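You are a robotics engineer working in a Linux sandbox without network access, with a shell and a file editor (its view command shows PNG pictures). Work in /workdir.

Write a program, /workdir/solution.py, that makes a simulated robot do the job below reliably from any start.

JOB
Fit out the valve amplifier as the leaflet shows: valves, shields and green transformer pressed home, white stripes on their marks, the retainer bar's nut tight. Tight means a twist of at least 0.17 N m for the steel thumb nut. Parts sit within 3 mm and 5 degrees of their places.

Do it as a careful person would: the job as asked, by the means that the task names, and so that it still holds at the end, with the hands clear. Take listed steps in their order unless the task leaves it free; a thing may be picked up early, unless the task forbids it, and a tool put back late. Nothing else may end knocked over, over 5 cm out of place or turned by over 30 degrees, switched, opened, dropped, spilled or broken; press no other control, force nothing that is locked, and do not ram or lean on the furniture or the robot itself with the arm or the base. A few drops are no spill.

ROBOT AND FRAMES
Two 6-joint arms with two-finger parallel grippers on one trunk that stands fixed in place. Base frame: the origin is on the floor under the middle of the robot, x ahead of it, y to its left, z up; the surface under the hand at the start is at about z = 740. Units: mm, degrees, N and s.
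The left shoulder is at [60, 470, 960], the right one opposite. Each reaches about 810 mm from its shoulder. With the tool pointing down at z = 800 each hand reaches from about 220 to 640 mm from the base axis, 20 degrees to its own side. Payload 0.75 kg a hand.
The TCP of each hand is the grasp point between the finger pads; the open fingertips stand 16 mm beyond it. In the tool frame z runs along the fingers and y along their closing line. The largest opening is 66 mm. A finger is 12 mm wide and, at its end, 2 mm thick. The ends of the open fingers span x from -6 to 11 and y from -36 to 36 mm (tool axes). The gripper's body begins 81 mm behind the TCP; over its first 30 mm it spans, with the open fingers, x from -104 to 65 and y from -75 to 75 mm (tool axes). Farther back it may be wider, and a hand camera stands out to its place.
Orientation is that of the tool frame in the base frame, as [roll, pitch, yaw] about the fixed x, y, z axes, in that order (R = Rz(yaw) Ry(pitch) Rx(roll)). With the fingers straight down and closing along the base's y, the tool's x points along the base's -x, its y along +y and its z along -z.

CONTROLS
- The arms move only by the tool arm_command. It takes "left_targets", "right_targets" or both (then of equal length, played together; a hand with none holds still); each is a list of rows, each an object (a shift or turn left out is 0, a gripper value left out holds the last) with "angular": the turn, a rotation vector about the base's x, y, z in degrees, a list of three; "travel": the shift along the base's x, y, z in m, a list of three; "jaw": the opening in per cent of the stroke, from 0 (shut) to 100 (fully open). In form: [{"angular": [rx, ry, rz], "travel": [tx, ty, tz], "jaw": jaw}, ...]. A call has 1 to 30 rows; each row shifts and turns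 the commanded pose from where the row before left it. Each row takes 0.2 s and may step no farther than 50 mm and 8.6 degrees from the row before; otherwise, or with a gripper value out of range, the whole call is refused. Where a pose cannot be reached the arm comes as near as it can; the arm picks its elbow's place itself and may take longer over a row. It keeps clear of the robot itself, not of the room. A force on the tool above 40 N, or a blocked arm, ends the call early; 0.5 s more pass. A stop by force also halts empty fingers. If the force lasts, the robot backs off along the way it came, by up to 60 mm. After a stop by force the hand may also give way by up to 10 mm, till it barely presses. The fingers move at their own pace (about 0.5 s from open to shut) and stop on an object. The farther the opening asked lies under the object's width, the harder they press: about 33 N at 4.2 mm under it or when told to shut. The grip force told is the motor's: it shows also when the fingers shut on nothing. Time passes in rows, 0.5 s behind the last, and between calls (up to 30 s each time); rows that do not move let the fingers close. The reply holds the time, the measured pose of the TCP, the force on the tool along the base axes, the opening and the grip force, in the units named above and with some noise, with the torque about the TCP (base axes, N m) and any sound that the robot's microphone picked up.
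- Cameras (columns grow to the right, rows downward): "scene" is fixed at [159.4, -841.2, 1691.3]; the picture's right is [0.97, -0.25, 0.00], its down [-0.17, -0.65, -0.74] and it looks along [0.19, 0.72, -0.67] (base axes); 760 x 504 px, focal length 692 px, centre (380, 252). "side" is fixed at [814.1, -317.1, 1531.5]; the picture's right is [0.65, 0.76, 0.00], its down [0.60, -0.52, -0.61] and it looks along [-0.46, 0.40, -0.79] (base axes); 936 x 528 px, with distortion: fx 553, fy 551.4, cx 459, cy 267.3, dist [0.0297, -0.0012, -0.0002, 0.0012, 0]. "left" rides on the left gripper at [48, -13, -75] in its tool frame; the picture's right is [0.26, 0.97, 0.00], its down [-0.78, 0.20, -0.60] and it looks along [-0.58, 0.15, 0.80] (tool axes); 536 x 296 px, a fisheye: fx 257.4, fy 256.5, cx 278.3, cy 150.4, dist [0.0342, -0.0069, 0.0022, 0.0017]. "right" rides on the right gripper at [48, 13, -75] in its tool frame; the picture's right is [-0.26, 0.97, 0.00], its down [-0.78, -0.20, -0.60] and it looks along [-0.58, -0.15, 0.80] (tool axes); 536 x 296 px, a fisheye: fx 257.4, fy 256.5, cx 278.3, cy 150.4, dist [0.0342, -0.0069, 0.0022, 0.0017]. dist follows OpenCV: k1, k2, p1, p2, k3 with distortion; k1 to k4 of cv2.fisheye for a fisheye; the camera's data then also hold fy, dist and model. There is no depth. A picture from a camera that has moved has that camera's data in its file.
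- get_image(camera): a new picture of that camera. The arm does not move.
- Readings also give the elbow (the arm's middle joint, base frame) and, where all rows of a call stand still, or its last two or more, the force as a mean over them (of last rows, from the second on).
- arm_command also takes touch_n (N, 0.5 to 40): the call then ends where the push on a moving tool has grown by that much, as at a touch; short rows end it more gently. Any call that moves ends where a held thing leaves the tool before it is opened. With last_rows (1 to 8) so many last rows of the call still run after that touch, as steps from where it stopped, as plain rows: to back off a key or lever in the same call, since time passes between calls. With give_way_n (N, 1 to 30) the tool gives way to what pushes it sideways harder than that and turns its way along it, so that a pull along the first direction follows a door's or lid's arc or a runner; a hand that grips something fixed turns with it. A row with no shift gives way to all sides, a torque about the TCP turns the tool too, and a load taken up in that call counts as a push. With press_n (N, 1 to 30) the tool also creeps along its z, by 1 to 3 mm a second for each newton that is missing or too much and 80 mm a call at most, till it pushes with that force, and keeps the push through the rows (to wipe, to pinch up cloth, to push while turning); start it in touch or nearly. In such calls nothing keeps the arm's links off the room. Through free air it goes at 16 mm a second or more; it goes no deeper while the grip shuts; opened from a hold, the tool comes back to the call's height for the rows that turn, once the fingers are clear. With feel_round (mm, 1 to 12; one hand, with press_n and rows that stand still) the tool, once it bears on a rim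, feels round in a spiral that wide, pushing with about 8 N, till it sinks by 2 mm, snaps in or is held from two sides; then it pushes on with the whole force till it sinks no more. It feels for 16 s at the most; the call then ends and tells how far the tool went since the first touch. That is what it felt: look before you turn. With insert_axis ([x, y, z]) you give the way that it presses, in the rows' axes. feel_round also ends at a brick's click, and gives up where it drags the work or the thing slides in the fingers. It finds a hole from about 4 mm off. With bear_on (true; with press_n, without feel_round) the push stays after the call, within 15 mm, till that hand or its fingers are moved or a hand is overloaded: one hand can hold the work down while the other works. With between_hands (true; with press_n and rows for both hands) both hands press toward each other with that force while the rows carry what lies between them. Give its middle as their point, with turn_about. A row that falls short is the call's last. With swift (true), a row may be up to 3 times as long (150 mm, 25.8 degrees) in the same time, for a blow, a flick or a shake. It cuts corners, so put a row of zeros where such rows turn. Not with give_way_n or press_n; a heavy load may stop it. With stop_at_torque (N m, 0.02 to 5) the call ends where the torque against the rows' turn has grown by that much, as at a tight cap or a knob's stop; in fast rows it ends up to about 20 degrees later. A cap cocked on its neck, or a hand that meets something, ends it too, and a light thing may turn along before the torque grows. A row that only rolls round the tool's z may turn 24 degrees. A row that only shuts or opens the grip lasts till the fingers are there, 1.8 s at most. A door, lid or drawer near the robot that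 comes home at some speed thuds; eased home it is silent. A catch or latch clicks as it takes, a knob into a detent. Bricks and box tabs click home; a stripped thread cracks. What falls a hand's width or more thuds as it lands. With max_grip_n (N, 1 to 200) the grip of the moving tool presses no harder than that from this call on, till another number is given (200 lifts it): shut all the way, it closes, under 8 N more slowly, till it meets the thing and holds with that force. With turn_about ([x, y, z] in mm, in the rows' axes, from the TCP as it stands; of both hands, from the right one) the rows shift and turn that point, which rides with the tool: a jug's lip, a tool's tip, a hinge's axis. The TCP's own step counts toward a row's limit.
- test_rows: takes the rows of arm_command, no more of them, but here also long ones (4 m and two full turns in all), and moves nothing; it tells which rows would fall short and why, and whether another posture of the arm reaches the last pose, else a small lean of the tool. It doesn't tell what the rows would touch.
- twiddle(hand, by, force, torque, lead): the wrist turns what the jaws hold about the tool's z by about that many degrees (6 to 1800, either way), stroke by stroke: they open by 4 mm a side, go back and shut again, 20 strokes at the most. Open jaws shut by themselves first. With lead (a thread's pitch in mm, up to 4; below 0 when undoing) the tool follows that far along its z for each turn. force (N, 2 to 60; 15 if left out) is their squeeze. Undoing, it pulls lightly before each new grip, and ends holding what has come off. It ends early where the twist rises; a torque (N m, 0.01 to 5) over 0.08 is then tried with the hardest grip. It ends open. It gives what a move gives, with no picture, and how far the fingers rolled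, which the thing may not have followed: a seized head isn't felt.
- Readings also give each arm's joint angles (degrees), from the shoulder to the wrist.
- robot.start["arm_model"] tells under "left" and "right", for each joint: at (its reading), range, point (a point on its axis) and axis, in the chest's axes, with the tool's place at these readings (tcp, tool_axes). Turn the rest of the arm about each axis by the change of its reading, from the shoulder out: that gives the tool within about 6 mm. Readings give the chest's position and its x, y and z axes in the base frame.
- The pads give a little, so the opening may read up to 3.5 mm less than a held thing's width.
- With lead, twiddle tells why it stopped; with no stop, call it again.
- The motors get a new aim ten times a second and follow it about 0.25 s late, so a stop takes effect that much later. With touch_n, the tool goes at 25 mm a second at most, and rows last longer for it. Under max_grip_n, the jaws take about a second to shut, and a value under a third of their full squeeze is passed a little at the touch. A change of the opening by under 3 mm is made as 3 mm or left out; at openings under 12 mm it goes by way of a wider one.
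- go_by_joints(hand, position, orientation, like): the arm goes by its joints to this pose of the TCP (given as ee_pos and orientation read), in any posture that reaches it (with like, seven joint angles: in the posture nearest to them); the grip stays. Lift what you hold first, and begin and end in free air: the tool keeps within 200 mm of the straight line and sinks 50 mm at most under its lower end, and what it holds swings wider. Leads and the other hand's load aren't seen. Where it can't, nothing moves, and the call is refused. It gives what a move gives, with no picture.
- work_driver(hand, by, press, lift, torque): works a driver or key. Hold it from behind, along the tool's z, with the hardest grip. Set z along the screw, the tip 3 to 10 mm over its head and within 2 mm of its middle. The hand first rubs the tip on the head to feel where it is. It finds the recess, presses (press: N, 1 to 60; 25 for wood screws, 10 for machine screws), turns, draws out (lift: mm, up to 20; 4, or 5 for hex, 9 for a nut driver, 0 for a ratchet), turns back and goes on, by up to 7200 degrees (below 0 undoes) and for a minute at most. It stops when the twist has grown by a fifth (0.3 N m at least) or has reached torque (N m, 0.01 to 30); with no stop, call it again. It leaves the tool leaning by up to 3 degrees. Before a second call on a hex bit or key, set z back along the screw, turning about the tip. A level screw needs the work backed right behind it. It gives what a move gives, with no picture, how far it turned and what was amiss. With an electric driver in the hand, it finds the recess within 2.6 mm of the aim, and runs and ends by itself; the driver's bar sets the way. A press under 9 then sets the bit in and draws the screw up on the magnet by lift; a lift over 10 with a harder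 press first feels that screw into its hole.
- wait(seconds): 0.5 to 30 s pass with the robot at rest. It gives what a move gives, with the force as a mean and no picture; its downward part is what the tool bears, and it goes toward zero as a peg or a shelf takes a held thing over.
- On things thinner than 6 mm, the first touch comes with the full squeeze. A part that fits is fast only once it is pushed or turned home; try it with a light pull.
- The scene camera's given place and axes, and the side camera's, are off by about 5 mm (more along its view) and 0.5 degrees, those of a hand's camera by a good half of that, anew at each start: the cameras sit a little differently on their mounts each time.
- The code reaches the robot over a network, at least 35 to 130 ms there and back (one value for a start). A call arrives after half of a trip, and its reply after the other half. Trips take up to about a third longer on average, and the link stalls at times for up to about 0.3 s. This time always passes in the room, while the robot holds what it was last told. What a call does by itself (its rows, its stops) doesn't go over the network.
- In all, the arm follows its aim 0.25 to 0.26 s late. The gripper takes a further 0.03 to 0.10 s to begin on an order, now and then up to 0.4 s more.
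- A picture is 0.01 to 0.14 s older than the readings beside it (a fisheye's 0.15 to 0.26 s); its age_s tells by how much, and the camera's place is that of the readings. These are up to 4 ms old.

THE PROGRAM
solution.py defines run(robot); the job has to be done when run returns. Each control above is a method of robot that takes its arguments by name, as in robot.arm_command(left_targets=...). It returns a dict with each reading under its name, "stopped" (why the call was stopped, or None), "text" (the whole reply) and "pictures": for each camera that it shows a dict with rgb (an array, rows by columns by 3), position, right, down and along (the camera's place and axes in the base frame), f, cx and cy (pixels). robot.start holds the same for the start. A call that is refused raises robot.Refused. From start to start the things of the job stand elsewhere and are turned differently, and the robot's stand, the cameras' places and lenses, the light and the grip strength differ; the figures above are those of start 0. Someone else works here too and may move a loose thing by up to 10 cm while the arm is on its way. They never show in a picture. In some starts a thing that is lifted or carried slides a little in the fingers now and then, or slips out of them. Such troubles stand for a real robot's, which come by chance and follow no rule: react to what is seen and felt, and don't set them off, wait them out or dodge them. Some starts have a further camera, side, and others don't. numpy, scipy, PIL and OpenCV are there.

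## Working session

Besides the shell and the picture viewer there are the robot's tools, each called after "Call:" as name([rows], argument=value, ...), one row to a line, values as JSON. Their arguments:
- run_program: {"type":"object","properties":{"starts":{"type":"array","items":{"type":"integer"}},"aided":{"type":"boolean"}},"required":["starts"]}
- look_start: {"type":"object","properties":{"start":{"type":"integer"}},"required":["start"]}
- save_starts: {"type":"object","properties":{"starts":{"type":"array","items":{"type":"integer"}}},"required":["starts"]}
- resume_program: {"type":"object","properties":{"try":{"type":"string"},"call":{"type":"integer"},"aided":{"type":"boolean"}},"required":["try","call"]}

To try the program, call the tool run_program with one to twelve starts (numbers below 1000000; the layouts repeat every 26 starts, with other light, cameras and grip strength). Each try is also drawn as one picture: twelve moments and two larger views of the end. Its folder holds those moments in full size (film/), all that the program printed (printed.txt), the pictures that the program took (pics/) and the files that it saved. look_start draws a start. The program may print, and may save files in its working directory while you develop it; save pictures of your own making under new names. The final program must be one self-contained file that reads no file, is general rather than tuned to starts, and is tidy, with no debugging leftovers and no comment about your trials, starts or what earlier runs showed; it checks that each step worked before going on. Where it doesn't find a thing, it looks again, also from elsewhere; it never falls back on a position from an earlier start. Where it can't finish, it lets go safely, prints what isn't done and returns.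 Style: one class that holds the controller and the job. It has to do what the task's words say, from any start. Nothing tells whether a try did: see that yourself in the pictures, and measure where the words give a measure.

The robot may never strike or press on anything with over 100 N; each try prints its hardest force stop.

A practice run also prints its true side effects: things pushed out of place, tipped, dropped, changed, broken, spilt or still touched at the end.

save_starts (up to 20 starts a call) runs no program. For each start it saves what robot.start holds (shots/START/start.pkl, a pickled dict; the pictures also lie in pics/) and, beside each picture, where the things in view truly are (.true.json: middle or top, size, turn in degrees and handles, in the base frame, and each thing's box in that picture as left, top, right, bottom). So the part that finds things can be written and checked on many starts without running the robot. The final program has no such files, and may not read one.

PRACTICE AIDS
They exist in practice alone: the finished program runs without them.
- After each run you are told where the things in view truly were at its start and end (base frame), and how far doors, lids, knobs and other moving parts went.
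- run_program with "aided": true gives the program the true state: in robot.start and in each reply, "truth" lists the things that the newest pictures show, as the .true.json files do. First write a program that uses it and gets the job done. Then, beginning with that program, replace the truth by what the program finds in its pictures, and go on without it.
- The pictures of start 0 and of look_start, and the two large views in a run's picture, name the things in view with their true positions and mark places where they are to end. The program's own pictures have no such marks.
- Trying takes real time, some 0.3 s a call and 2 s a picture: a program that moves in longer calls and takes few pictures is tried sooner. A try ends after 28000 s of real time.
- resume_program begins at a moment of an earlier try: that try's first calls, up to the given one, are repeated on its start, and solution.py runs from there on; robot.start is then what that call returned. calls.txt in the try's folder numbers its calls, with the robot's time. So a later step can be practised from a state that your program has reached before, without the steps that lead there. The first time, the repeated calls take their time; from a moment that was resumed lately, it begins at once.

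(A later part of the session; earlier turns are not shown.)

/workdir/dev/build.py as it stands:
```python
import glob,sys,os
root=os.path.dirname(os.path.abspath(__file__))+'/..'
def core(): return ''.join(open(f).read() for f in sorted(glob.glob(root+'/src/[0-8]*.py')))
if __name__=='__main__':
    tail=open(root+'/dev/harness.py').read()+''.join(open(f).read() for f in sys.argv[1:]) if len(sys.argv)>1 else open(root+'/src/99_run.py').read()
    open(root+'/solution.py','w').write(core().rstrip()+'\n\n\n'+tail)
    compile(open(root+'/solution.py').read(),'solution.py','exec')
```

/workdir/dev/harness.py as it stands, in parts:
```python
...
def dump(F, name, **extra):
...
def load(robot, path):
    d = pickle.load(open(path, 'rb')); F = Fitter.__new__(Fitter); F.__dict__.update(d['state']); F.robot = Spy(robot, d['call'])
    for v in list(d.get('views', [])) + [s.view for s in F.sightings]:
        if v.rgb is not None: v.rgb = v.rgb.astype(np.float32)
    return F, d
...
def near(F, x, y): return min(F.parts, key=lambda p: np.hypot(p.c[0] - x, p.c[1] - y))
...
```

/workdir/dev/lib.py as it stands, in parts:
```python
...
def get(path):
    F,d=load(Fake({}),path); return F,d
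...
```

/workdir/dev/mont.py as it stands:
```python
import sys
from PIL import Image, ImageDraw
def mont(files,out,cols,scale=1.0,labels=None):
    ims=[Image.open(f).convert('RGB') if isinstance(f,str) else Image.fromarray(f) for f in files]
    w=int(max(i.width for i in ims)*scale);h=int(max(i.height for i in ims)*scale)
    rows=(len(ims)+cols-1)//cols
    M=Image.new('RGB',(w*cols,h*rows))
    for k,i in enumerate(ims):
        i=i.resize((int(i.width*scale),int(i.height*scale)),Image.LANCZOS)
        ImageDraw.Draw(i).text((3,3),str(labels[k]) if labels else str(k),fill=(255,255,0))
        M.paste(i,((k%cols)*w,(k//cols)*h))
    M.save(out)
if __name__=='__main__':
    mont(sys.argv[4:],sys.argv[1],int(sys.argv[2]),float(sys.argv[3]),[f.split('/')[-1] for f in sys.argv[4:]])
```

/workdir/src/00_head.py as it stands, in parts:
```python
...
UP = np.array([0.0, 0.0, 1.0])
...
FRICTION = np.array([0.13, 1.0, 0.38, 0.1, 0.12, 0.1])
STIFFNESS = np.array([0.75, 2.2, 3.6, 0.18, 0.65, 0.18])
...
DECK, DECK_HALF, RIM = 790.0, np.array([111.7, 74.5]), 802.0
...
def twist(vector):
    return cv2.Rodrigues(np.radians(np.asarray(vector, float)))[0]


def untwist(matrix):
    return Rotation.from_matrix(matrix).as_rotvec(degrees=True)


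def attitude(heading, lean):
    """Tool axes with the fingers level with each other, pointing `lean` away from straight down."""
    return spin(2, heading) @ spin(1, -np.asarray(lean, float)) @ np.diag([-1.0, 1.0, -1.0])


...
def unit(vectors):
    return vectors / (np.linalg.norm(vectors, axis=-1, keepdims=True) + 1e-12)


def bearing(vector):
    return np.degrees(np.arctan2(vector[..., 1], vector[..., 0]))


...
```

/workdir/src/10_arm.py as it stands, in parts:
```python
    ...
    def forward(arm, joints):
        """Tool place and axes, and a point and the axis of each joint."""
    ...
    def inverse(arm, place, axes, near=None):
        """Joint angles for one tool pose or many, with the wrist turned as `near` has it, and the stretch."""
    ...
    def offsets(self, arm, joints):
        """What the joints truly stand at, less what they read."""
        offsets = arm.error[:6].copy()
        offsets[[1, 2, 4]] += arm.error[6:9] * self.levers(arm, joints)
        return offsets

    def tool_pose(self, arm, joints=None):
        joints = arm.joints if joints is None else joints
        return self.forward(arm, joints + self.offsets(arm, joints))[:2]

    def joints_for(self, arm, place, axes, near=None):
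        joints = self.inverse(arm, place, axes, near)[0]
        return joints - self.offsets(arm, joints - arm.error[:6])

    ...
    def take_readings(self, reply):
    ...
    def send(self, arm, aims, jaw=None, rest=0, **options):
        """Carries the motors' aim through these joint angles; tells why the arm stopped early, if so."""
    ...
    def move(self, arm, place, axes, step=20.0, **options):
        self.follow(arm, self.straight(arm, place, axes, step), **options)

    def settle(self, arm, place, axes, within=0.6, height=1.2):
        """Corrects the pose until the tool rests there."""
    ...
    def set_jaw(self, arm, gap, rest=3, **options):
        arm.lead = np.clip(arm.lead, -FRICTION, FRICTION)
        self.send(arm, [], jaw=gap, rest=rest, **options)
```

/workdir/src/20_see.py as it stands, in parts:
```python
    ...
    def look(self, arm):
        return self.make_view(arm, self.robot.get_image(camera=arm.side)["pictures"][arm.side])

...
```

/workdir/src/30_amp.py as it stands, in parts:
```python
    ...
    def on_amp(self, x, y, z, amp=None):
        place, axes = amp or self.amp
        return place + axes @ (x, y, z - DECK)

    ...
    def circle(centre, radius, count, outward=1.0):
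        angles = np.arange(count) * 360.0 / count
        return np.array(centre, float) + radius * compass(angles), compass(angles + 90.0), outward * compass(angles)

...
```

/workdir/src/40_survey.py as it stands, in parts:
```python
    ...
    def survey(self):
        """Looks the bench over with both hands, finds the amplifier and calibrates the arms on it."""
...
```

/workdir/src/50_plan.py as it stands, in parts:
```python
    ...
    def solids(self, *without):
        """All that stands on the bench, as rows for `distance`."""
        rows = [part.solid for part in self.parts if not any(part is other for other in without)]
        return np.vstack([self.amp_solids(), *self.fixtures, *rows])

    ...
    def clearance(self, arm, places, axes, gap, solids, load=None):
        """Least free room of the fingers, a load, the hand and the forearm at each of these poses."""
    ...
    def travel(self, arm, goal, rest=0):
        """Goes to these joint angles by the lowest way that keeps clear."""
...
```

View /tmp/m.png

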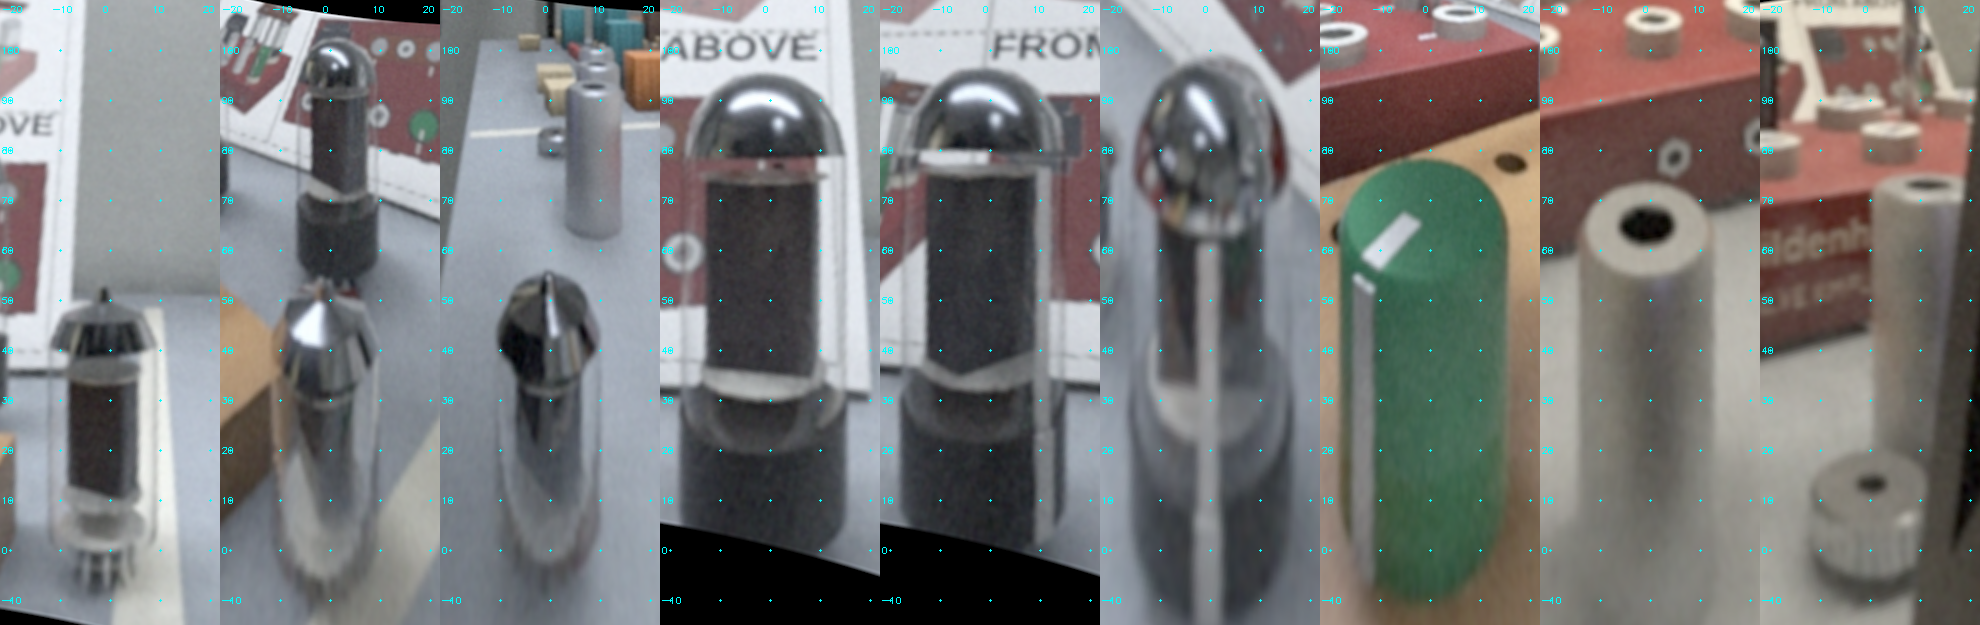

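```bash
cd /workdir; tail -3 runs/008_start0/calls.txt; head -3 runs/008_start0/calls.txt; cat >> dev/harness.py <<'E'
PAD = np.array([3.0, 0.0, 6.0])
def show(F, arm, tag=''):
    p, A = F.tool_pose(arm); r = F.reply; s = arm.side
    extra = [l for l in r['text'].split('\n') if not any(k in l for k in ('_ee_pos', '_orientation', '_force', '_torque', '_gripper', 'joint angles', '_elbow', 'chest', 'mean force')) and not l.startswith('t:')]
    print(f'{tag:10s} #{F.robot.n} t{r["t"]:.1f} pad', p + A @ PAD, 'lean %.1f roll %.1f head %.1f' % (np.degrees(np.arccos(-A[2, 2])), np.degrees(A[2, 1]), bearing(A[:, 1]) - 90), 'F', np.array(r[s + '_force']), 'gap', arm.gap, r[s + '_gripper_force'], r['stopped'] or '', ' | '.join(extra))
def at(point, axes): return np.array(point, float) - axes @ PAD, axes
def lead_for(F, arm, force, point, joints=None):
    joints = arm.joints if joints is None else joints
    _, _, pts, dirs = F.forward(arm, joints + F.offsets(arm, joints))
    tq = np.sum(dirs * np.cross(point - pts, force), axis=1) / 1000
    return tq / STIFFNESS + np.clip(tq / STIFFNESS * 3, -FRICTION, FRICTION)
def tru(F, name):
    F.robot.get_image(camera='side')
    for t in F.robot.truth:
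        if name in t['name']: print('   truth', t['name'], t['centre'], t['yaw'], t['tilt'], t['foot_top_z'])
def cloud_for(arm, F, c, r, z0, z1):
    p, A = F.tool_pose(arm); pts = np.vstack([F.circle((c[0], c[1], z), r, 8)[0] for z in np.linspace(z0, z1, 5)]); return (pts - p) @ A
E
cat > dev/e3.py <<'E'
def run(robot):
    F, d = load(robot, '/workdir/runs/008_start0/close.pkl'); arm = F.arms['right']; views = []
    p = near(F, 271, -24); c = p.c[:2]; A = attitude(55, 25); h = 32
    F.travel(arm, F.joints_for(arm, *at([*c, 840], A))); F.set_jaw(arm, 40)
    F.move(arm, *at([*c, 740 + h], A)); F.settle(arm, *at([*c, 740 + h], A)); show(F, arm, 'at'); views.append(F.look(arm))
    F.set_jaw(arm, 0, max_grip_n=20); show(F, arm, 'shut'); views.append(F.look(arm)); tru(F, 'small')
    p.cloud = cloud_for(arm, F, c, 10.5, 740, 796); arm.holds = p
    F.move(arm, *at([*c, 850], A)); show(F, arm, 'up'); views.append(F.look(arm)); tru(F, 'small')
    s = F.on_amp(26, -41, RIM)
    F.travel(arm, F.joints_for(arm, *at(s + UP * (h + 25), A)), rest=2); show(F, arm, 'hover'); views.append(F.look(arm)); print(s)
    F.move(arm, *at(s + UP * (h + 4), A)); F.settle(arm, *at(s + UP * (h + 4), A), 0.4); show(F, arm, 'near'); views.append(F.look(arm)); tru(F, 'small')
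    dump(F, 'near', views=views)
    for z in (0, -3, -6, -9, -12):
        F.send(arm, [F.joints_for(arm, *at(s + UP * (h + z), A)) + lead_for(F, arm, -UP * 1., s) * 0 + np.sign(lead_for(F, arm, -UP, s)) * FRICTION * (0, 1, 1, 0, 1, 0)], rest=2); show(F, arm, f'z{z}')
    views.append(F.look(arm)); tru(F, 'small')
    for f in (4, 8, 12, 16, 20):
        F.send(arm, [arm.joints + lead_for(F, arm, -UP * f, s)], rest=3); show(F, arm, f'f{f}'); print('     lead', arm.lead)
    views.append(F.look(arm)); tru(F, 'small')
    F.send(arm, [arm.joints], rest=3); show(F, arm, 'relax')
    F.set_jaw(arm, 36); show(F, arm, 'open'); arm.holds = None
    F.move(arm, *at(s + UP * 100, A)); tru(F, 'small'); views.append(F.look(arm))
    dump(F, 'done', views=views)
E
python3 dev/build.py dev/e3.py
```

```text
89 152.3 s get_image
90 154.1 s arm_command
91 157.5 s arm_command
1 2.6 s arm_command
2 4.7 s arm_command
3 4.8 s get_image
```

Call:
resume_program(try="008_start0", call=91, aided=true)

```text
start 0: the program ran to its end; ended at 195 s after 42 calls; force stops 0; side effects: none; picture: runs/009_start0/film.png
truly, at the start (base frame, mm): valve amplifier middle [461.0, 57.0, 822.0], turned -93.0 degrees; retainer bar middle [317.0, -125.0, 756.0], turned -80.0 degrees; large valve middle [610.0, -66.0, 787.0], turned -35.0 degrees; large valve middle [622.0, -154.0, 787.0], turned 85.0 degrees; small valve middle [604.0, -13.0, 768.0], turned -164.0 degrees; small valve middle [271.0, -24.0, 768.0], turned -52.0 degrees; small valve middle [561.0, -206.0, 768.0], turned 65.0 degrees; green transformer middle [393.0, -161.0, 781.0], turned -65.0 degrees; valve shield middle [309.0, 85.0, 773.0], turned 87.0 degrees; valve shield middle [326.0, 140.0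, 773.0], turned -177.0 degrees; valve shield middle [342.0, 202.0, 773.0], turned 31.0 degrees; steel thumb nut middle [263.0, 230.0, 747.0], turned -92.0 degrees; orange block middle [410.0, 263.0, 765.0], turned -94.0 degrees; short cream block middle [330.0, 263.0, 752.0], turned -90.0 degrees; wooden rest middle [317.0, -125.0, 746.0], turned 10.0 degrees; teal block middle [410.0, 337.0, 777.0], turned -98.0 degrees
truly, at the end (base frame, mm): valve amplifier middle [461.0, 57.0, 822.0], turned -93.0 degrees; retainer bar middle [317.0, -125.0, 756.0], turned -80.0 degrees; large valve middle [610.0, -66.0, 787.0], turned -35.0 degrees; large valve middle [622.0, -154.0, 787.0], turned 85.0 degrees; small valve middle [604.0, -13.0, 768.0], turned -164.0 degrees; small valve middle [418.0, 33.0, 825.0], turned -39.0 degrees; small valve middle [561.0, -206.0, 768.0], turned 65.0 degrees; green transformer middle [393.0, -161.0, 781.0], turned -65.0 degrees; valve shield middle [309.0, 85.0, 773.0], turned 87.0 degrees; valve shield middle [326.0, 140.0, 773.0], turned -177.0 degrees; valve shield middle [342.0, 202.0, 773.0], turned 31.0 degrees; steel thumb nut middle [304.0, 170.0, 747.0], turned -92.0 degrees; valve rack middle [468.0, -131.0, 751.0], turned -90.0 degrees; wooden rest middle [317.0, -125.0, 746.0], turned 10.0 degrees; orange block middle [410.0, 263.0, 765.0], turned -94.0 degrees; orange block middle [490.0, 263.0, 765.0], turned -88.0 degrees
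e tool's z of: [170.0, -170.0]
z-12       #119 t183.3 pad [412.09  31.13 829.6 ] lean 25.6 roll 0.2 head 54.9 F [1.4 2.4 7.6] gap 19.5 19.1  right joints allow a turn about the tool's z of: [170.0, -170.0]
   truth small valve [604.0, -13.0, 768.0] -164.0 0 [740.0, 796.0]
   truth small valve [418.0, 33.0, 825.0] -52.0 0 [797.0, 853.0]
   truth small valve [561.0, -206.0, 768.0] 65.0 0 [740.0, 796.0]
f4         #122 t184.8 pad [411.99  31.06 829.39] lean 25.7 roll 0.3 head 54.6 F [ 8.8 12.6 10.8] gap 19.5 19.2  right joints allow a turn about the tool's z of: [170.0, -170.0]
     lead [-0.04  2.18  0.58  0.18  0.91 -0.46]
f8         #123 t186.1 pad [411.19  30.02 828.94] lean 25.8 roll 0.7 head 54.3 F [10.6 14.6 12.9] gap 19.8 19.2  right joints allow a turn about the tool's z of: [170.0, -170.0]
     lead [ 0.07  3.51  0.51 -0.23  1.7  -0.02]
f12        #124 t187.5 pad [410.14  28.56 828.19] lean 25.9 roll 0.8 head 54.0 F [15.9 21.3 21. ] gap 19.8 19.4  right joints allow a turn about the tool's z of: [170.0, -170.0]
     lead [ 0.01  4.69  0.73 -0.08  2.38 -0.15]
f16        #125 t189.4 pad [405.32  22.32 818.54] lean 24.5 roll 0.9 head 53.4 F [12.3 17.3 20.5] gap 19.5 18.7  right joints allow a turn about the tool's z of: [170.0, -170.0]
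     lead [-0.08  5.43  0.47  0.15  2.54 -0.66]
f20        #126 t190.6 pad [399.49  10.59 802.3 ] lean 21.7 roll 0.6 head 53.2 F [-4.6 -6.2  0.2] gap 0.0 3.8 stopped in row 3 (right hand): the held thing left the tool; the commanded pose is now the measured one right joints allow a turn about the tool's z of: [170.0, -170.0] | stopped in row 3 (right hand): the held thing left the tool; the commanded pose is now the measured one
     lead [0. 0. 0. 0. 0. 0.]
   truth small valve [604.0, -13.0, 768.0] -164.0 0 [740.0, 796.0]
   truth small valve [418.0, 33.0, 825.0] -39.0 0 [797.0, 853.0]
   truth small valve [561.0, -206.0, 768.0] 65.0 0 [740.0, 796.0]
relax      #129 t192.0 pad [399.4   10.88 802.41] lean 21.7 roll 0.6 head 53.1 F [-1.3 -3.4 -0.5] gap 0.0 26.3  right joints allow a turn about the tool's z of: [170.0, -170.0]
open       #130 t193.4 pad [391.93  16.45 802.79] lean 21.7 roll 0.9 head 53.7 F [-1.9  3.9  1.3] gap 35.5 0.0  right joints allow a turn about the tool's z of: [170.0, -170.0]
   truth small valve [604.0, -13.0, 768.0] -164.0 0 [740.0, 796.0]
   truth small valve [418.0, 33.0, 825.0] -39.0 0 [797.0, 853.0]
   truth small valve [561.0, -206.0, 768.0] 65.0 0 [740.0, 796.0]
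dump done call 133 t 195.3
```

```bash
cd /workdir; sed -i "s/'mean force'))/'mean force', 'joints allow', 'stopped in'))/" dev/harness.py; sed 's/right joints allow.*//' runs/009_start0/printed.txt | head -32; cat > /tmp/t.py <<'E'
import sys; sys.path.insert(0,'/workdir/dev')
from lib import *
F,d=get(sys.argv[1]); V=d['views']
mont([(255*np.clip(v.rgb/255,0,1)**.75).astype(np.uint8)[:240,110:450] for v in V],'/tmp/m.png',4,1.4)
E
cp /tmp/t.py dev/views.py; python3 dev/views.py runs/009_start0/done.pkl
```

```text
at         #97 t166.8 pad [266.45 -27.09 771.24] lean 24.7 roll -0.2 head 55.1 F [ 4.3 11.  -5.7] gap 40.0 0.1  
shut       #99 t168.8 pad [266.87 -27.22 771.32] lean 25.0 roll -0.0 head 54.8 F [5.5 8.3 1.1] gap 19.5 19.3  
   truth small valve [604.0, -13.0, 768.0] -164.0 0 [740.0, 796.0]
   truth small valve [273.0, -25.0, 768.0] -52.0 0 [740.0, 796.0]
   truth small valve [561.0, -206.0, 768.0] 65.0 0 [740.0, 796.0]
up         #102 t170.3 pad [267.69 -26.53 849.74] lean 25.2 roll -0.2 head 55.0 F [-0.1 -1.7 -6.9] gap 19.5 19.1  
   truth small valve [604.0, -13.0, 768.0] -164.0 0 [740.0, 796.0]
   truth small valve [273.0, -24.0, 847.0] -52.0 0 [819.0, 875.0]
   truth small valve [561.0, -206.0, 768.0] 65.0 0 [740.0, 796.0]
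hover      #105 t172.8 pad [411.26  29.49 853.43] lean 24.3 roll 0.6 head 54.9 F [-11.4 -14.6  -0.4] gap 19.5 19.5  
[413.24  30.81 802.  ]
near       #112 t177.4 pad [414.72  31.03 838.22] lean 25.0 roll -0.3 head 55.0 F [-0.2  0.3 -7.2] gap 19.5 19.2  
   truth small valve [604.0, -13.0, 768.0] -164.0 0 [740.0, 796.0]
   truth small valve [420.0, 34.0, 834.0] -52.0 0 [806.0, 862.0]
   truth small valve [561.0, -206.0, 768.0] 65.0 0 [740.0, 796.0]
dump near call 114 t 177.4
z0         #115 t178.7 pad [412.14  30.69 833.05] lean 25.0 roll 0.2 head 54.9 F [4.6 8.5 1.9] gap 19.5 19.4  
z-3        #116 t179.8 pad [411.72  30.84 831.63] lean 25.2 roll 0.2 head 54.9 F [4.9 7.3 3. ] gap 19.5 19.4  
z-6        #117 t181.0 pad [411.72  30.74 831.33] lean 25.2 roll 0.2 head 54.9 F [-0.5  1.1  3.5] gap 19.5 19.2  
z-9        #118 t182.1 pad [411.79  30.69 829.81] lean 25.4 roll 0.2 head 54.9 F [1.5 4.1 4.2] gap 19.5 19.2  
z-12       #119 t183.3 pad [412.09  31.13 829.6 ] lean 25.6 roll 0.2 head 54.9 F [1.4 2.4 7.6] gap 19.5 19.1  
   truth small valve [604.0, -13.0, 768.0] -164.0 0 [740.0, 796.0]
   truth small valve [418.0, 33.0, 825.0] -52.0 0 [797.0, 853.0]
   truth small valve [561.0, -206.0, 768.0] 65.0 0 [740.0, 796.0]
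f4         #122 t184.8 pad [411.99  31.06 829.39] lean 25.7 roll 0.3 head 54.6 F [ 8.8 12.6 10.8] gap 19.5 19.2  
     lead [-0.04  2.18  0.58  0.18  0.91 -0.46]
f8         #123 t186.1 pad [411.19  30.02 828.94] lean 25.8 roll 0.7 head 54.3 F [10.6 14.6 12.9] gap 19.8 19.2  
     lead [ 0.07  3.51  0.51 -0.23  1.7  -0.02]
f12        #124 t187.5 pad [410.14  28.56 828.19] lean 25.9 roll 0.8 head 54.0 F [15.9 21.3 21. ] gap 19.8 19.4  
     lead [ 0.01  4.69  0.73 -0.08  2.38 -0.15]
f16        #125 t189.4 pad [405.32  22.32 818.54] lean 24.5 roll 0.9 head 53.4 F [12.3 17.3 20.5] gap 19.5 18.7  
     lead [-0.08  5.43  0.47  0.15  2.54 -0.66]
```

View /tmp/m.png

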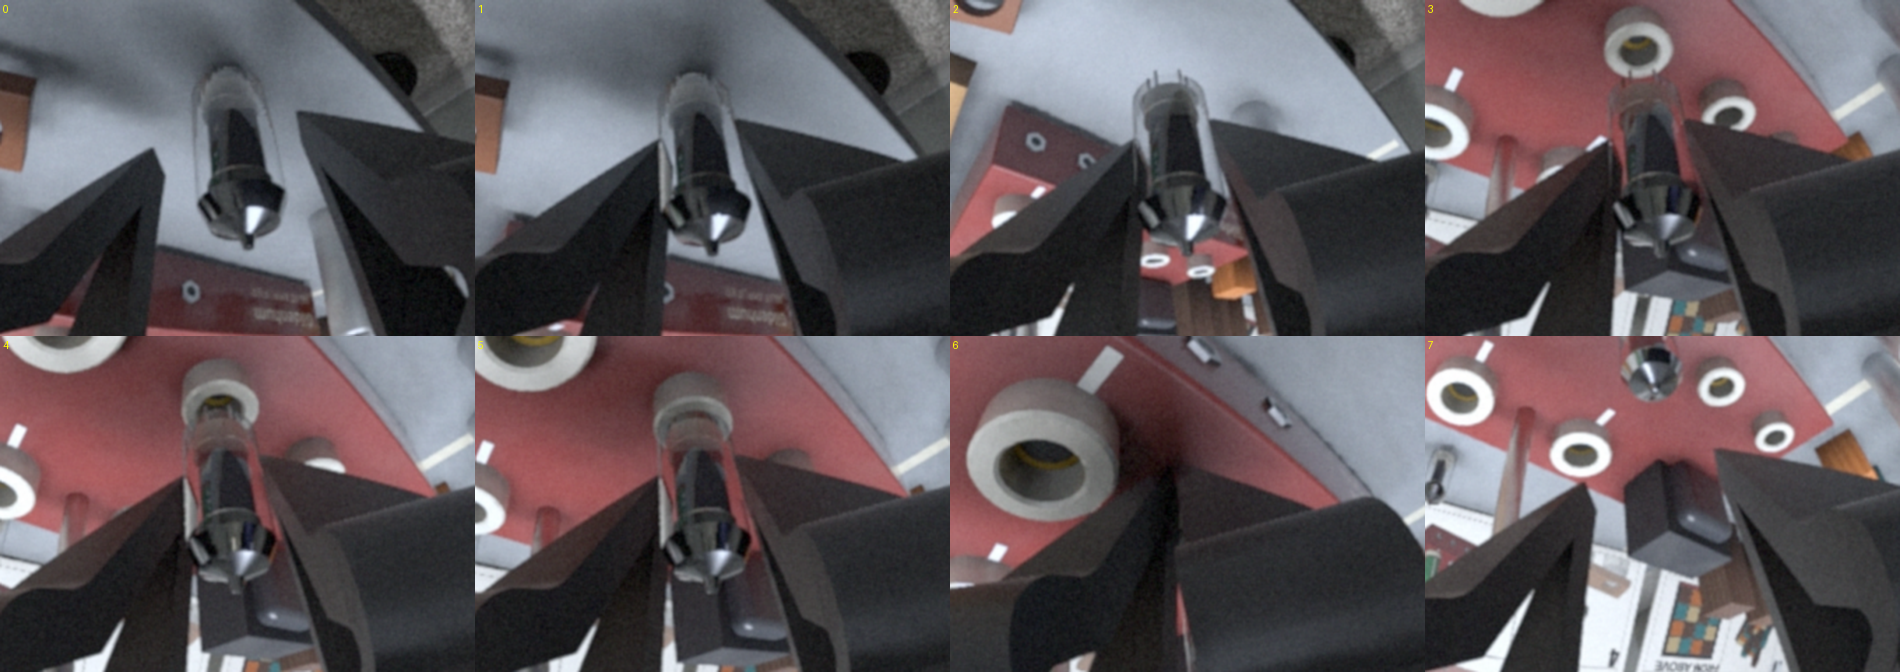

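```bash
cd /workdir; cat > dev/e4.py <<'E'
def run(robot):
    F, d = load(robot, '/workdir/runs/009_start0/near.pkl'); arm = F.arms['right']; views = []
    A = attitude(55, 25); h = 32; s = F.on_amp(26, -41, RIM)
    F.set_jaw(arm, 0, max_grip_n=200); show(F, arm, 'shut')
    F.move(arm, *at(s + UP * (h - 3) + (2.5, -1, 0), A), rest=2); show(F, arm, 'off')
    o = F.robot.arm_command(right_targets=[{}] * 3, press_n=8, insert_axis=[0, 0, -1], feel_round=4); F.take_readings(o); show(F, arm, 'feel'); tru(F, '418')
    for f in (12, 16, 20, 25, 30):
        o = F.robot.arm_command(right_targets=[{}] * 10, press_n=f, insert_axis=[0, 0, -1]); F.take_readings(o); show(F, arm, f'p{f}'); tru(F, 'small')
        views.append(F.look(arm))
    F.take_readings(F.robot.wait(seconds=1)); show(F, arm, 'wait')
    dump(F, 'pressed', views=views)
    F.set_jaw(arm, 36); show(F, arm, 'open'); arm.holds = None; tru(F, 'small')
    dump(F, 'done', views=views)
E
python3 - <<'E'
p='/workdir/dev/harness.py'; s=open(p).read()
s=s.replace("""    for t in F.robot.truth:
        if name in t['name']: print(""","""    c = min((F.tool_pose(a)[0] for a in F.arms.values()), key=lambda p: p[2])
    for t in sorted([t for t in F.robot.truth if name in t['name']], key=lambda t: np.linalg.norm(t['centre'] - c))[:1]: print(""")
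open(p,'w').write(s)
E
sed -i "s/'418'/'small'/" dev/e4.py; python3 dev/build.py dev/e4.py
```

```text
(no output)
```

Call:
resume_program(try="009_start0", call=114, aided=true)

```text
start 0: the program ran to its end; ended at 206 s after 22 calls; force stops 0; side effects: va case is still touched; picture: runs/010_start0/film.png
truly, at the start (base frame, mm): valve amplifier middle [461.0, 57.0, 822.0], turned -93.0 degrees; retainer bar middle [317.0, -125.0, 756.0], turned -80.0 degrees; large valve middle [610.0, -66.0, 787.0], turned -35.0 degrees; large valve middle [622.0, -154.0, 787.0], turned 85.0 degrees; small valve middle [604.0, -13.0, 768.0], turned -164.0 degrees; small valve middle [271.0, -24.0, 768.0], turned -52.0 degrees; small valve middle [561.0, -206.0, 768.0], turned 65.0 degrees; green transformer middle [393.0, -161.0, 781.0], turned -65.0 degrees; valve shield middle [309.0, 85.0, 773.0], turned 87.0 degrees; valve shield middle [326.0, 140.0, 773.0], turned -177.0 degrees; valve shield middle [342.0, 202.0, 773.0], turned 31.0 degrees; steel thumb nut middle [263.0, 230.0, 747.0], turned -92.0 degrees; orange block middle [410.0, 263.0, 765.0], turned -94.0 degrees; short cream block middle [330.0, 263.0, 752.0], turned -90.0 degrees; wooden rest middle [317.0, -125.0, 746.0], turned 10.0 degrees; teal block middle [410.0, 337.0, 777.0], turned -98.0 degrees
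truly, at the end (base frame, mm): valve amplifier middle [461.0, 57.0, 822.0], turned -93.0 degrees; retainer bar middle [317.0, -125.0, 756.0], turned -80.0 degrees; large valve middle [610.0, -66.0, 787.0], turned -35.0 degrees; large valve middle [622.0, -154.0, 787.0], turned 85.0 degrees; small valve middle [604.0, -13.0, 768.0], turned -164.0 degrees; small valve middle [458.0, 44.0, 800.0], turned -105.0 degrees; small valve middle [561.0, -206.0, 768.0], turned 65.0 degrees; green transformer middle [393.0, -161.0, 781.0], turned -65.0 degrees; valve shield middle [309.0, 85.0, 773.0], turned 87.0 degrees; valve shield middle [326.0, 140.0, 773.0], turned -177.0 degrees; valve shield middle [342.0, 202.0, 773.0], turned 31.0 degrees; steel thumb nut middle [304.0, 170.0, 747.0], turned -92.0 degrees; valve rack middle [468.0, -131.0, 751.0], turned -90.0 degrees; wooden rest middle [317.0, -125.0, 746.0], turned 10.0 degrees; orange block middle [410.0, 263.0, 765.0], turned -94.0 degrees; orange block middle [490.0, 263.0, 765.0], turned -88.0 degrees
shut       #115 t178.7 pad [415.22  31.35 839.42] lean 25.1 roll -0.2 head 54.8 F [-0.7  0.  -6.9] gap 19.5 33.5  
off        #116 t179.8 pad [416.72  30.35 835.31] lean 25.7 roll 0.1 head 54.9 F [4.9 7.1 7. ] gap 19.5 32.9  
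feel       #117 t189.8 pad [422.82  23.21 834.98] lean 27.6 roll 0.6 head 54.7 F [ 8.2 12.5 11.4] gap 19.5 32.7  the right tool went since the first touch: [4.9, -8.9, -0.1]
   truth small valve [428.0, 26.0, 831.0] -51.0 1 [803.0, 859.0]
p12        #119 t192.4 pad [422.72  23.17 834.85] lean 27.9 roll 0.5 head 54.8 F [ 3.7  5.4 16.1] gap 19.5 33.1  
   truth small valve [428.0, 26.0, 831.0] -51.0 2 [803.0, 859.0]
p16        #122 t195.1 pad [423.15  23.72 834.74] lean 28.2 roll 0.4 head 54.8 F [ 1.5  2.1 18.4] gap 19.5 33.0  
   truth small valve [429.0, 26.0, 831.0] -51.0 1 [803.0, 859.0]
p20        #125 t197.8 pad [425.14  26.59 834.49] lean 29.4 roll 0.4 head 54.7 F [-3.6 -3.7 23. ] gap 19.5 33.2  
   truth small valve [431.0, 29.0, 831.0] -50.0 0 [803.0, 859.0]
p25        #128 t200.4 pad [428.22  30.86 834.03] lean 31.0 roll 0.4 head 54.8 F [-2.5 -3.4 29. ] gap 19.5 33.6  
   truth small valve [434.0, 33.0, 831.0] -50.0 1 [803.0, 859.0]
p30        #131 t203.1 pad [433.13  32.86 821.82] lean 32.3 roll 0.5 head 54.6 F [-5.3 -8.3 32.6] gap 19.5 32.4  
   truth small valve [440.0, 36.0, 823.0] -50.0 15 [793.0, 853.0]
wait       #134 t204.8 pad [433.33  33.08 821.61] lean 32.4 roll 0.5 head 54.6 F [-4.4 -8.1 33.1] gap 19.5 32.8  
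dump pressed call 134 t 204.8
open       #135 t206.2 pad [433.92  31.87 811.47] lean 31.9 roll 0.9 head 53.6 F [-4.5 -7.8 23.2] gap 35.2 0.1  
   truth small valve [458.0, 44.0, 800.0] -105.0 90 [786.0, 815.0]
dump done call 136 t 206.2
```

```bash
cd /workdir; cat > dev/e4.py <<'E'
def run(robot):
    F, d = load(robot, '/workdir/runs/009_start0/near.pkl'); arm = F.arms['right']; views = []
    A = attitude(55, 25); h = 32; s = F.on_amp(26, -41, RIM)
    F.set_jaw(arm, 0, max_grip_n=200); show(F, arm, 'shut')
    F.move(arm, *at(s + UP * (h - 1), A), rest=2); show(F, arm, 'z-1')
    F.move(arm, *at(s + UP * (h - 7), A), rest=2); show(F, arm, 'z-7'); tru(F, 'small')
    base = arm.joints.copy(); rec = []
    for f in (3, 6, 9, 12, 15, 18, 21, 24, 12, 3):
        F.send(arm, [base + lead_for(F, arm, -UP * f, s)], rest=4); show(F, arm, f'f{f}'); tru(F, 'small')
        _, _, pts, dirs = F.forward(arm, arm.joints); p = np.array(F.reply['right_ee_pos'])
        tq = np.sum(dirs * (np.cross(p - pts, F.reply['right_force']) / 1000 + F.reply['right_torque']), axis=1)
        print('     lead', arm.lead, 'tq', tq, 'dq', arm.joints - base)
        if F.reply['stopped']: break
    views.append(F.look(arm))
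    F.send(arm, [arm.joints], rest=3); show(F, arm, 'relax')
    dump(F, 'pressed', views=views)
E
python3 dev/build.py dev/e4.py
```

```text
(no output)
```

Call:
resume_program(try="009_start0", call=114, aided=true)

```text
start 0: the program ran to its end; ended at 192 s after 18 calls; force stops 1, the hardest at 40 N; side effects: va small1 is still touched; picture: runs/011_start0/film.png
truly, at the start (base frame, mm): valve amplifier middle [461.0, 57.0, 822.0], turned -93.0 degrees; retainer bar middle [317.0, -125.0, 756.0], turned -80.0 degrees; large valve middle [610.0, -66.0, 787.0], turned -35.0 degrees; large valve middle [622.0, -154.0, 787.0], turned 85.0 degrees; small valve middle [604.0, -13.0, 768.0], turned -164.0 degrees; small valve middle [271.0, -24.0, 768.0], turned -52.0 degrees; small valve middle [561.0, -206.0, 768.0], turned 65.0 degrees; green transformer middle [393.0, -161.0, 781.0], turned -65.0 degrees; valve shield middle [309.0, 85.0, 773.0], turned 87.0 degrees; valve shield middle [326.0, 140.0, 773.0], turned -177.0 degrees; valve shield middle [342.0, 202.0, 773.0], turned 31.0 degrees; steel thumb nut middle [263.0, 230.0, 747.0], turned -92.0 degrees; orange block middle [410.0, 263.0, 765.0], turned -94.0 degrees; short cream block middle [330.0, 263.0, 752.0], turned -90.0 degrees; wooden rest middle [317.0, -125.0, 746.0], turned 10.0 degrees; teal block middle [410.0, 337.0, 777.0], turned -98.0 degrees
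truly, at the end (base frame, mm): valve amplifier middle [461.0, 57.0, 822.0], turned -93.0 degrees; retainer bar middle [317.0, -125.0, 756.0], turned -80.0 degrees; large valve middle [610.0, -66.0, 787.0], turned -35.0 degrees; large valve middle [622.0, -154.0, 787.0], turned 85.0 degrees; small valve middle [604.0, -13.0, 768.0], turned -164.0 degrees; small valve middle [416.0, 32.0, 824.0], turned -47.0 degrees; small valve middle [561.0, -206.0, 768.0], turned 65.0 degrees; green transformer middle [393.0, -161.0, 781.0], turned -65.0 degrees; valve shield middle [309.0, 85.0, 773.0], turned 87.0 degrees; valve shield middle [326.0, 140.0, 773.0], turned -177.0 degrees; valve shield middle [342.0, 202.0, 773.0], turned 31.0 degrees; steel thumb nut middle [304.0, 170.0, 747.0], turned -92.0 degrees; valve rack middle [468.0, -131.0, 751.0], turned -90.0 degrees; wooden rest middle [317.0, -125.0, 746.0], turned 10.0 degrees; orange block middle [410.0, 263.0, 765.0], turned -94.0 degrees; orange block middle [490.0, 263.0, 765.0], turned -88.0 degrees
] lean 25.4 roll 0.1 head 54.9 F [4.2 6.1 5.7] gap 19.5 32.9  
z-7        #117 t181.0 pad [415.55  32.54 835.18] lean 26.2 roll 0.1 head 54.9 F [-3.4 -4.3  5.6] gap 19.5 32.7  
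   truth small valve [421.0, 35.0, 831.0] -52.0 1 [803.0, 859.0]
f3         #119 t182.6 pad [415.33  32.48 835.02] lean 26.1 roll -0.1 head 54.9 F [ 2.4  4.9 10.7] gap 19.5 32.8  
   truth small valve [421.0, 35.0, 831.0] -52.0 1 [803.0, 859.0]
     lead [-0.1   1.8   0.74  0.3   0.38 -0.25] tq [ 0.54 -7.66 -5.92  0.19 -2.33  0.01] dq [ 0.1   0.03 -0.06 -0.4   0.13  0.23]
f6         #121 t184.2 pad [414.57  31.9  834.78] lean 26.1 roll -0.0 head 55.2 F [ 7.2 11.3 17.4] gap 19.5 32.9  
   truth small valve [420.0, 34.0, 831.0] -51.0 1 [803.0, 859.0]
     lead [-0.05  2.8   0.69 -0.01  0.96  0.22] tq [  0.42 -12.51 -10.52  -0.03  -4.16  -0.13] dq [ 0.05 -0.13  0.29 -0.05 -0.05 -0.26]
f9         #123 t185.8 pad [414.24  31.63 834.82] lean 25.9 roll -0.2 head 55.0 F [ 6.5 10.8 22.7] gap 19.5 32.6  
   truth small valve [420.0, 34.0, 831.0] -51.0 1 [803.0, 859.0]
     lead [-0.17  3.62  1.09  0.38  1.09 -0.34] tq [  0.56 -15.57 -12.11   0.17  -4.38  -0.02] dq [ 0.17 -0.12  0.19 -0.53  0.22  0.3 ]
f12        #125 t187.5 pad [412.68  29.97 833.31] lean 25.5 roll -0.1 head 55.1 F [ 7.1  9.2 27.1] gap 19.5 33.1  
   truth small valve [418.0, 32.0, 831.0] -51.0 6 [802.0, 860.0]
     lead [-0.14  4.58  0.99  0.32  1.36 -0.03] tq [ -0.26 -18.54 -13.83  -0.2   -4.99  -0.18] dq [ 0.14 -0.23  0.6  -0.27  0.34 -0.  ]
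f15        #127 t189.1 pad [408.36  26.56 823.84] lean 23.9 roll -0.2 head 54.9 F [ 4.8  8.3 26.3] gap 19.5 33.1  
   truth small valve [416.0, 32.0, 825.0] -47.0 5 [796.0, 854.0]
     lead [-0.39  4.81  0.98  0.68  1.11 -0.76] tq [  0.57 -17.1  -12.15   0.22  -3.77  -0.03] dq [ 0.39  0.37  0.91 -0.71  1.01  0.75]
f18        #129 t190.4 pad [408.76  26.42 823.7 ] lean 24.0 roll 0.2 head 54.7 F [ -6.3 -10.6  -2.2] gap 19.5 32.8 stopped in row 4 (right hand): the force on the tool passed its limit at 40 N (the readings are from after the stop); the commanded pose is now the measured one heard: snap | stops so far: 1, the hardest at 40 N
   truth small valve [416.0, 32.0, 824.0] -47.0 5 [796.0, 853.0]
     lead [0. 0. 0. 0. 0. 0.] tq [-0.59  2.72  4.3  -0.23  2.22 -0.02] dq [ 0.23  0.35  1.01 -0.18  0.83  0.48]
relax      #132 t191.9 pad [408.78  26.41 823.71] lean 24.0 roll 0.1 head 54.8 F [-6.1 -7.9 -3. ] gap 19.5 33.0  stops so far: 1, the hardest at 40 N
dump pressed call 132 t 191.9
```

```bash
cd /workdir; cat > /tmp/t.py <<'E'
import sys; sys.path.insert(0,'/workdir/dev')
from lib import *
F,d=get('runs/007_start0/survey.pkl'); S=pickle.load(open('shots/0/start.pkl','rb'))
def pose(o,s): return np.array(o[s+'_ee_pos']),Rotation.from_euler('xyz',o[s+'_orientation'],degrees=True).as_matrix()
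def q(o,s): return np.delete(np.array(o[s+'_joint angles']),2)
arm=F.arms['right']; C=list(pose(S,'right')); D=[]
for n,name,kw,o in d['log']:
    if name!='arm_command': continue
    for r in kw.get('right_targets',[]):
        C[0]=C[0]+np.array(r.get('travel',[0,0,0]))*1000; C[1]=twist(r.get('angular',[0,0,0]))@C[1]
    p,A=pose(o,'right'); qq=q(o,'right'); pf,Af=F.forward(arm,qq)[:2]
    print(n,'R' if 'right_targets' in kw else ' ',qq,'fk',pf-p,untwist(Af@A.T),'lead',F.inverse(arm,*C,qq)[0]-qq,np.array(o['right_force']),np.array(o['right_torque']))
E
python3 /tmp/t.py
```

```text
1 R [  7.9 -15.6 102.9  -0.7  83.    7.8] fk [ 0.16 -0.03 -0.41] [ 0.03  0.09 -0.02] lead [ 0.24 -0.76  0.59 -0.84 -0.76  0.44] [10.   1.5  5.9] [-0.06  0.3  -0.06]
2   [  7.8 -15.7 103.   -0.7  82.9   7.7] fk [0.65 0.11 0.31] [ 0.02 -0.01  0.08] lead [ 0.34 -0.66  0.49 -0.84 -0.66  0.54] [9.6 3.  4.4] [-0.08  0.27 -0.01]
4   [  7.8 -15.7 103.1  -0.7  82.9   7.7] fk [ 0.53  0.17 -0.17] [0.01 0.09 0.08] lead [ 0.34 -0.66  0.39 -0.84 -0.66  0.54] [8.9 2.5 4. ] [-0.03  0.26  0.  ]
6   [  7.7 -15.7 103.1  -0.7  82.9   7.7] fk [ 0.7  -0.27 -0.17] [ 0.01  0.09 -0.02] lead [ 0.44 -0.66  0.39 -0.84 -0.66  0.54] [8.  0.9 3.8] [ 0.    0.2  -0.02]
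8   [  7.7 -15.8 103.1  -0.7  82.9   7.7] fk [ 0.69 -0.2   0.37] [ 0.02 -0.01  0.08] lead [ 0.44 -0.56  0.39 -0.84 -0.66  0.54] [7.4 1.8 3.1] [-0.04  0.2  -0.04]
10   [  7.7 -15.8 103.2  -0.7  82.8   7.7] fk [ 0.61  0.   -0.26] [0.02 0.09 0.08] lead [ 0.44 -0.56  0.29 -0.84 -0.56  0.54] [6.5 1.6 1.4] [-0.06  0.18 -0.02]
12   [  7.7 -15.8 103.2  -0.7  82.8   7.7] fk [ 0.71  0.   -0.36] [0.02 0.09 0.08] lead [ 0.44 -0.56  0.29 -0.84 -0.56  0.54] [5.8 1.3 1.5] [-0.04  0.13 -0.02]
14   [  7.7 -15.9 103.2  -0.7  82.8   7.7] fk [0.6  0.08 0.08] [ 0.04 -0.    0.08] lead [ 0.44 -0.46  0.29 -0.84 -0.56  0.54] [5.6 0.9 1.1] [-0.02  0.14 -0.05]
16   [  7.7 -15.9 103.2  -0.7  82.8   7.7] fk [ 0.6   0.08 -0.02] [ 0.04 -0.    0.08] lead [ 0.44 -0.46  0.29 -0.84 -0.56  0.54] [3.8 1.  1.4] [-0.02  0.12 -0.02]
18   [  7.7 -16.  103.2  -0.7  82.8   7.7] fk [0.49 0.15 0.32] [-0.05 -0.    0.06] lead [ 0.44 -0.36  0.29 -0.84 -0.56  0.54] [4.4 1.1 0.4] [-0.05  0.1   0.01]
20   [  7.7 -16.  103.2  -0.7  82.8   7.7] fk [ 0.59  0.15 -0.08] [-0.05 -0.    0.06] lead [ 0.44 -0.36  0.29 -0.84 -0.56  0.54] [4.8 1.  0.9] [-0.05  0.1  -0.01]
22   [  7.7 -16.1 103.3  -0.7  82.8   7.7] fk [ 0.16  0.18 -0.32] [-0.05  0.1   0.06] lead [ 0.44 -0.26  0.19 -0.84 -0.56  0.54] [4.3 1.  0.6] [-0.03  0.07 -0.02]
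23 R [ 47.6  -1.  107.5   4.   80.9  31.6] fk [0.23 0.62 0.42] [ 0.09 -0.04  0.05] lead [ 0.1   0.96  0.13 -0.07 -0.01  0.09] [1.4 0.2 5.7] [-0.25  0.13  0.05]
25 R [34.  18.5 80.8  2.8 88.8 18.9] fk [-0.06 -0.14 -0.89] [-0.04  0.16 -0.06] lead [ 0.04  0.16 -0.09 -0.35 -0.15 -0.15] [-11.4  -8.3  -4.5] [ 0.25 -0.16 -0.03]
27 R [28.8 30.8 62.9  0.  84.2 11.2] fk [ 0.54 -0.31 -0.66] [-0.    0.04 -0.01] lead [ 0.23 -0.02 -0.24 -0.76 -0.38  0.23] [-8.3 -3.8  0.4] [-0.03  0.33 -0.01]
29 R [45.9 37.3 56.9 -5.8 70.8 20. ] fk [ 0.02  0.23 -0.41] [ 0.01 -0.03  0.04] lead [ 0.31  0.19 -0.59 -0.61  0.01  0.7 ] [ -8.5 -10.8   0.4] [-0.16  0.28  0.02]
31 R [54.4 34.3 56.6 -1.8 87.2 32.7] fk [-0.26  0.5  -0.79] [-0.04  0.12  0.07] lead [ 0.16 -2.02 -0.17 -0.16  0.55  0.22] [12.9 16.6  1.5] [ 0.18 -0.21  0.02]
33 R [63.7 32.8 56.9  5.5 95.9 49.2] fk [ 0.13  0.39 -0.59] [-0.03  0.01  0.16] lead [ 0.23 -1.8  -0.32  0.18  0.32  0.18] [ 8.2 15.5  2.2] [-0.05 -0.01  0.04]
35 R [60.2 38.9 53.9 -8.6 71.3 31.6] fk [ 0.21  0.27 -0.68] [-0.04  0.01 -0.02] lead [-0.14  0.12 -0.34 -0.57  0.07  0.07] [ -8.2 -14.2  -2.3] [-0.21  0.27 -0.03]
37 R [ 64.6  33.3  68.  -22.7  57.8  49.3] fk [0.15 0.49 0.03] [-0.07  0.03  0.04] lead [ 0.23 -1.78 -0.42 -0.78  0.52  0.64] [ 9.4 17.5  0.7] [-0.2   0.2  -0.13]
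39 R [ 41.9  32.9  65.4  24.2  60.1 -49.5] fk [ 0.31  0.36 -0.09] [-0.02 -0.08  0.07] lead [ 0.07 -1.17  0.18 -0.52 -0.8   0.27] [-6.7 -5.  -2.8] [-0.07 -0.09 -0.04]
41 R [ 45.2  38.3  57.8  12.8  68.8 -38.9] fk [-0.07  0.24 -0.52] [-0.08  0.03  0.11] lead [ 0.4   0.03 -0.54 -1.13 -0.28  0.72] [-12.8 -14.4  -1.9] [ 0.26 -0.21 -0.06]
43 R [  9.2 -14.9 100.3  -2.4  84.3   8.7] fk [ 0.5   0.14 -0.3 ] [0.07 0.06 0.01] lead [ 0.27 -1.16  1.09 -0.93 -0.28  0.85] [9.9 2.2 4.7] [ 0.14 -0.13  0.04]
```

```bash
cd /workdir; cat > dev/e4.py <<'E'
def run(robot):
    F, d = load(robot, '/workdir/runs/008_start0/close.pkl'); arm = F.arms['right']; rec = []; rng = np.random.default_rng(0)
    F.set_jaw(arm, 0)
    for spot, A in (((455, 60, 790), attitude(75, 35)), ((262, -65, 740), attitude(60, 5))):
        tip = np.array([3, 0, 16.]); s = np.array(spot, float)
        print(F.clearance(arm, s + 10 * UP - A @ tip, A, 0, F.solids()))
        F.travel(arm, F.joints_for(arm, s + 25 * UP - A @ tip, A)); F.move(arm, s + 6 * UP - A @ tip, A, rest=2); show(F, arm, 'above')
        F.move(arm, s + 1 * UP - A @ tip, A, rest=2); show(F, arm, 'touch'); base = arm.joints.copy()
        _, _, pts, dirs = F.forward(arm, base); out = unit((s - arm.shoulder) * (1, 1, 0)); side = np.cross(UP, out); R = []
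        K = np.array([.75, 3.8, 7, .25, 1.0, .18])
        for f, o, l in [(f, 0, 0) for f in (3, 6, 9, 12, 15, 18, 21, 15, 9, 15)] + [(15, o, 0) for o in (3, 6, 3, 0, -3, -6, -3, 0)] + [(15, 0, l) for l in (2, 4, 0, -2, -4, 0)] + [(9, 0, 0), (3, 0, 0), (0, 0, 0)]:
            tq = np.sum(dirs * np.cross(s - pts, -UP * f + out * o + side * l), axis=1) / 1000
            aim = base + tq / K + FRICTION * (0, 1, 0, 0, 0, 0)
            F.send(arm, [aim], rest=4); r = F.reply
            R.append((f, o, l, aim, arm.joints.copy(), np.array(r.get('right_mean force', r['right_force'])), np.array(r['right_torque']), s))
            if r['stopped']: show(F, arm); break
        rec.append(R); F.send(arm, [arm.joints], rest=1); F.move(arm, s + 30 * UP - A @ tip, A)
    dump(F, 'stiff', rec=rec)
E
python3 dev/build.py dev/e4.py
```

```text
(no output)
```

Call:
resume_program(try="008_start0", call=91)

```text
start 0: the program crashed; ended at 166 s after 4 calls; force stops 1, the hardest at 40 N; side effects: va case is still touched; picture: runs/012_start0/film.png
truly, at the start (base frame, mm): valve amplifier middle [461.0, 57.0, 822.0], turned -93.0 degrees; retainer bar middle [317.0, -125.0, 756.0], turned -80.0 degrees; large valve middle [610.0, -66.0, 787.0], turned -35.0 degrees; large valve middle [622.0, -154.0, 787.0], turned 85.0 degrees; small valve middle [604.0, -13.0, 768.0], turned -164.0 degrees; small valve middle [271.0, -24.0, 768.0], turned -52.0 degrees; small valve middle [561.0, -206.0, 768.0], turned 65.0 degrees; green transformer middle [393.0, -161.0, 781.0], turned -65.0 degrees; valve shield middle [309.0, 85.0, 773.0], turned 87.0 degrees; valve shield middle [326.0, 140.0, 773.0], turned -177.0 degrees; valve shield middle [342.0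, 202.0, 773.0], turned 31.0 degrees; steel thumb nut middle [263.0, 230.0, 747.0], turned -92.0 degrees; orange block middle [410.0, 263.0, 765.0], turned -94.0 degrees; short cream block middle [330.0, 263.0, 752.0], turned -90.0 degrees; wooden rest middle [317.0, -125.0, 746.0], turned 10.0 degrees; teal block middle [410.0, 337.0, 777.0], turned -98.0 degrees
truly, at the end (base frame, mm): valve amplifier middle [462.0, 57.0, 822.0], turned -92.0 degrees; retainer bar middle [317.0, -125.0, 756.0], turned -80.0 degrees; large valve middle [610.0, -66.0, 787.0], turned -35.0 degrees; large valve middle [622.0, -154.0, 787.0], turned 85.0 degrees; small valve middle [604.0, -13.0, 768.0], turned -164.0 degrees; small valve middle [271.0, -24.0, 768.0], turned -52.0 degrees; small valve middle [561.0, -206.0, 768.0], turned 65.0 degrees; green transformer middle [393.0, -161.0, 781.0], turned -65.0 degrees; valve shield middle [309.0, 85.0, 773.0], turned 87.0 degrees; valve shield middle [326.0, 140.0, 773.0], turned -177.0 degrees; valve shield middle [342.0, 202.0, 773.0], turned 31.0 degrees; steel thumb nut middle [304.0, 170.0, 747.0], turned -92.0 degrees; valve rack middle [468.0, -131.0, 751.0], turned -90.0 degrees; orange block middle [490.0, 263.0, 765.0], turned -88.0 degrees; orange block middle [410.0, 263.0, 765.0], turned -94.0 degrees; tall brown block middle [570.0, 263.0, 790.0], turned -86.0 degrees
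-2.855313777923584
above      #94 t165.0 pad [452.43  52.08 802.94] lean 34.7 roll 0.6 head 74.5 F [-17.3 -21.9   8.4] gap 0.0 24.9  
Traceback (most recent call last):
  File "solution.py", line 797, in run
    F.move(arm, s + 1 * UP - A @ tip, A, rest=2); show(F, arm, 'touch'); base = arm.joints.copy()
    ~~~~~~^^^^^^^^^^^^^^^^^^^^^^^^^^^^^^^^^^^^^^
  File "solution.py", line 228, in move
    self.follow(arm, self.straight(arm, place, axes, step), **options)
    ~~~~~~~~~~~^^^^^^^^^^^^^^^^^^^^^^^^^^^^^^^^^^^^^^^^^^^^^^^^^^^^^^^
  File "solution.py", line 203, in follow
    raise Trouble(f"the {arm.side} arm was stopped: {stopped}")
<run_path>.Trouble: the right arm was stopped: stopped in row 3 (right hand): the force on the tool passed its limit at 40 N (the readings are from after the stop); the commanded pose is now the measured one
```

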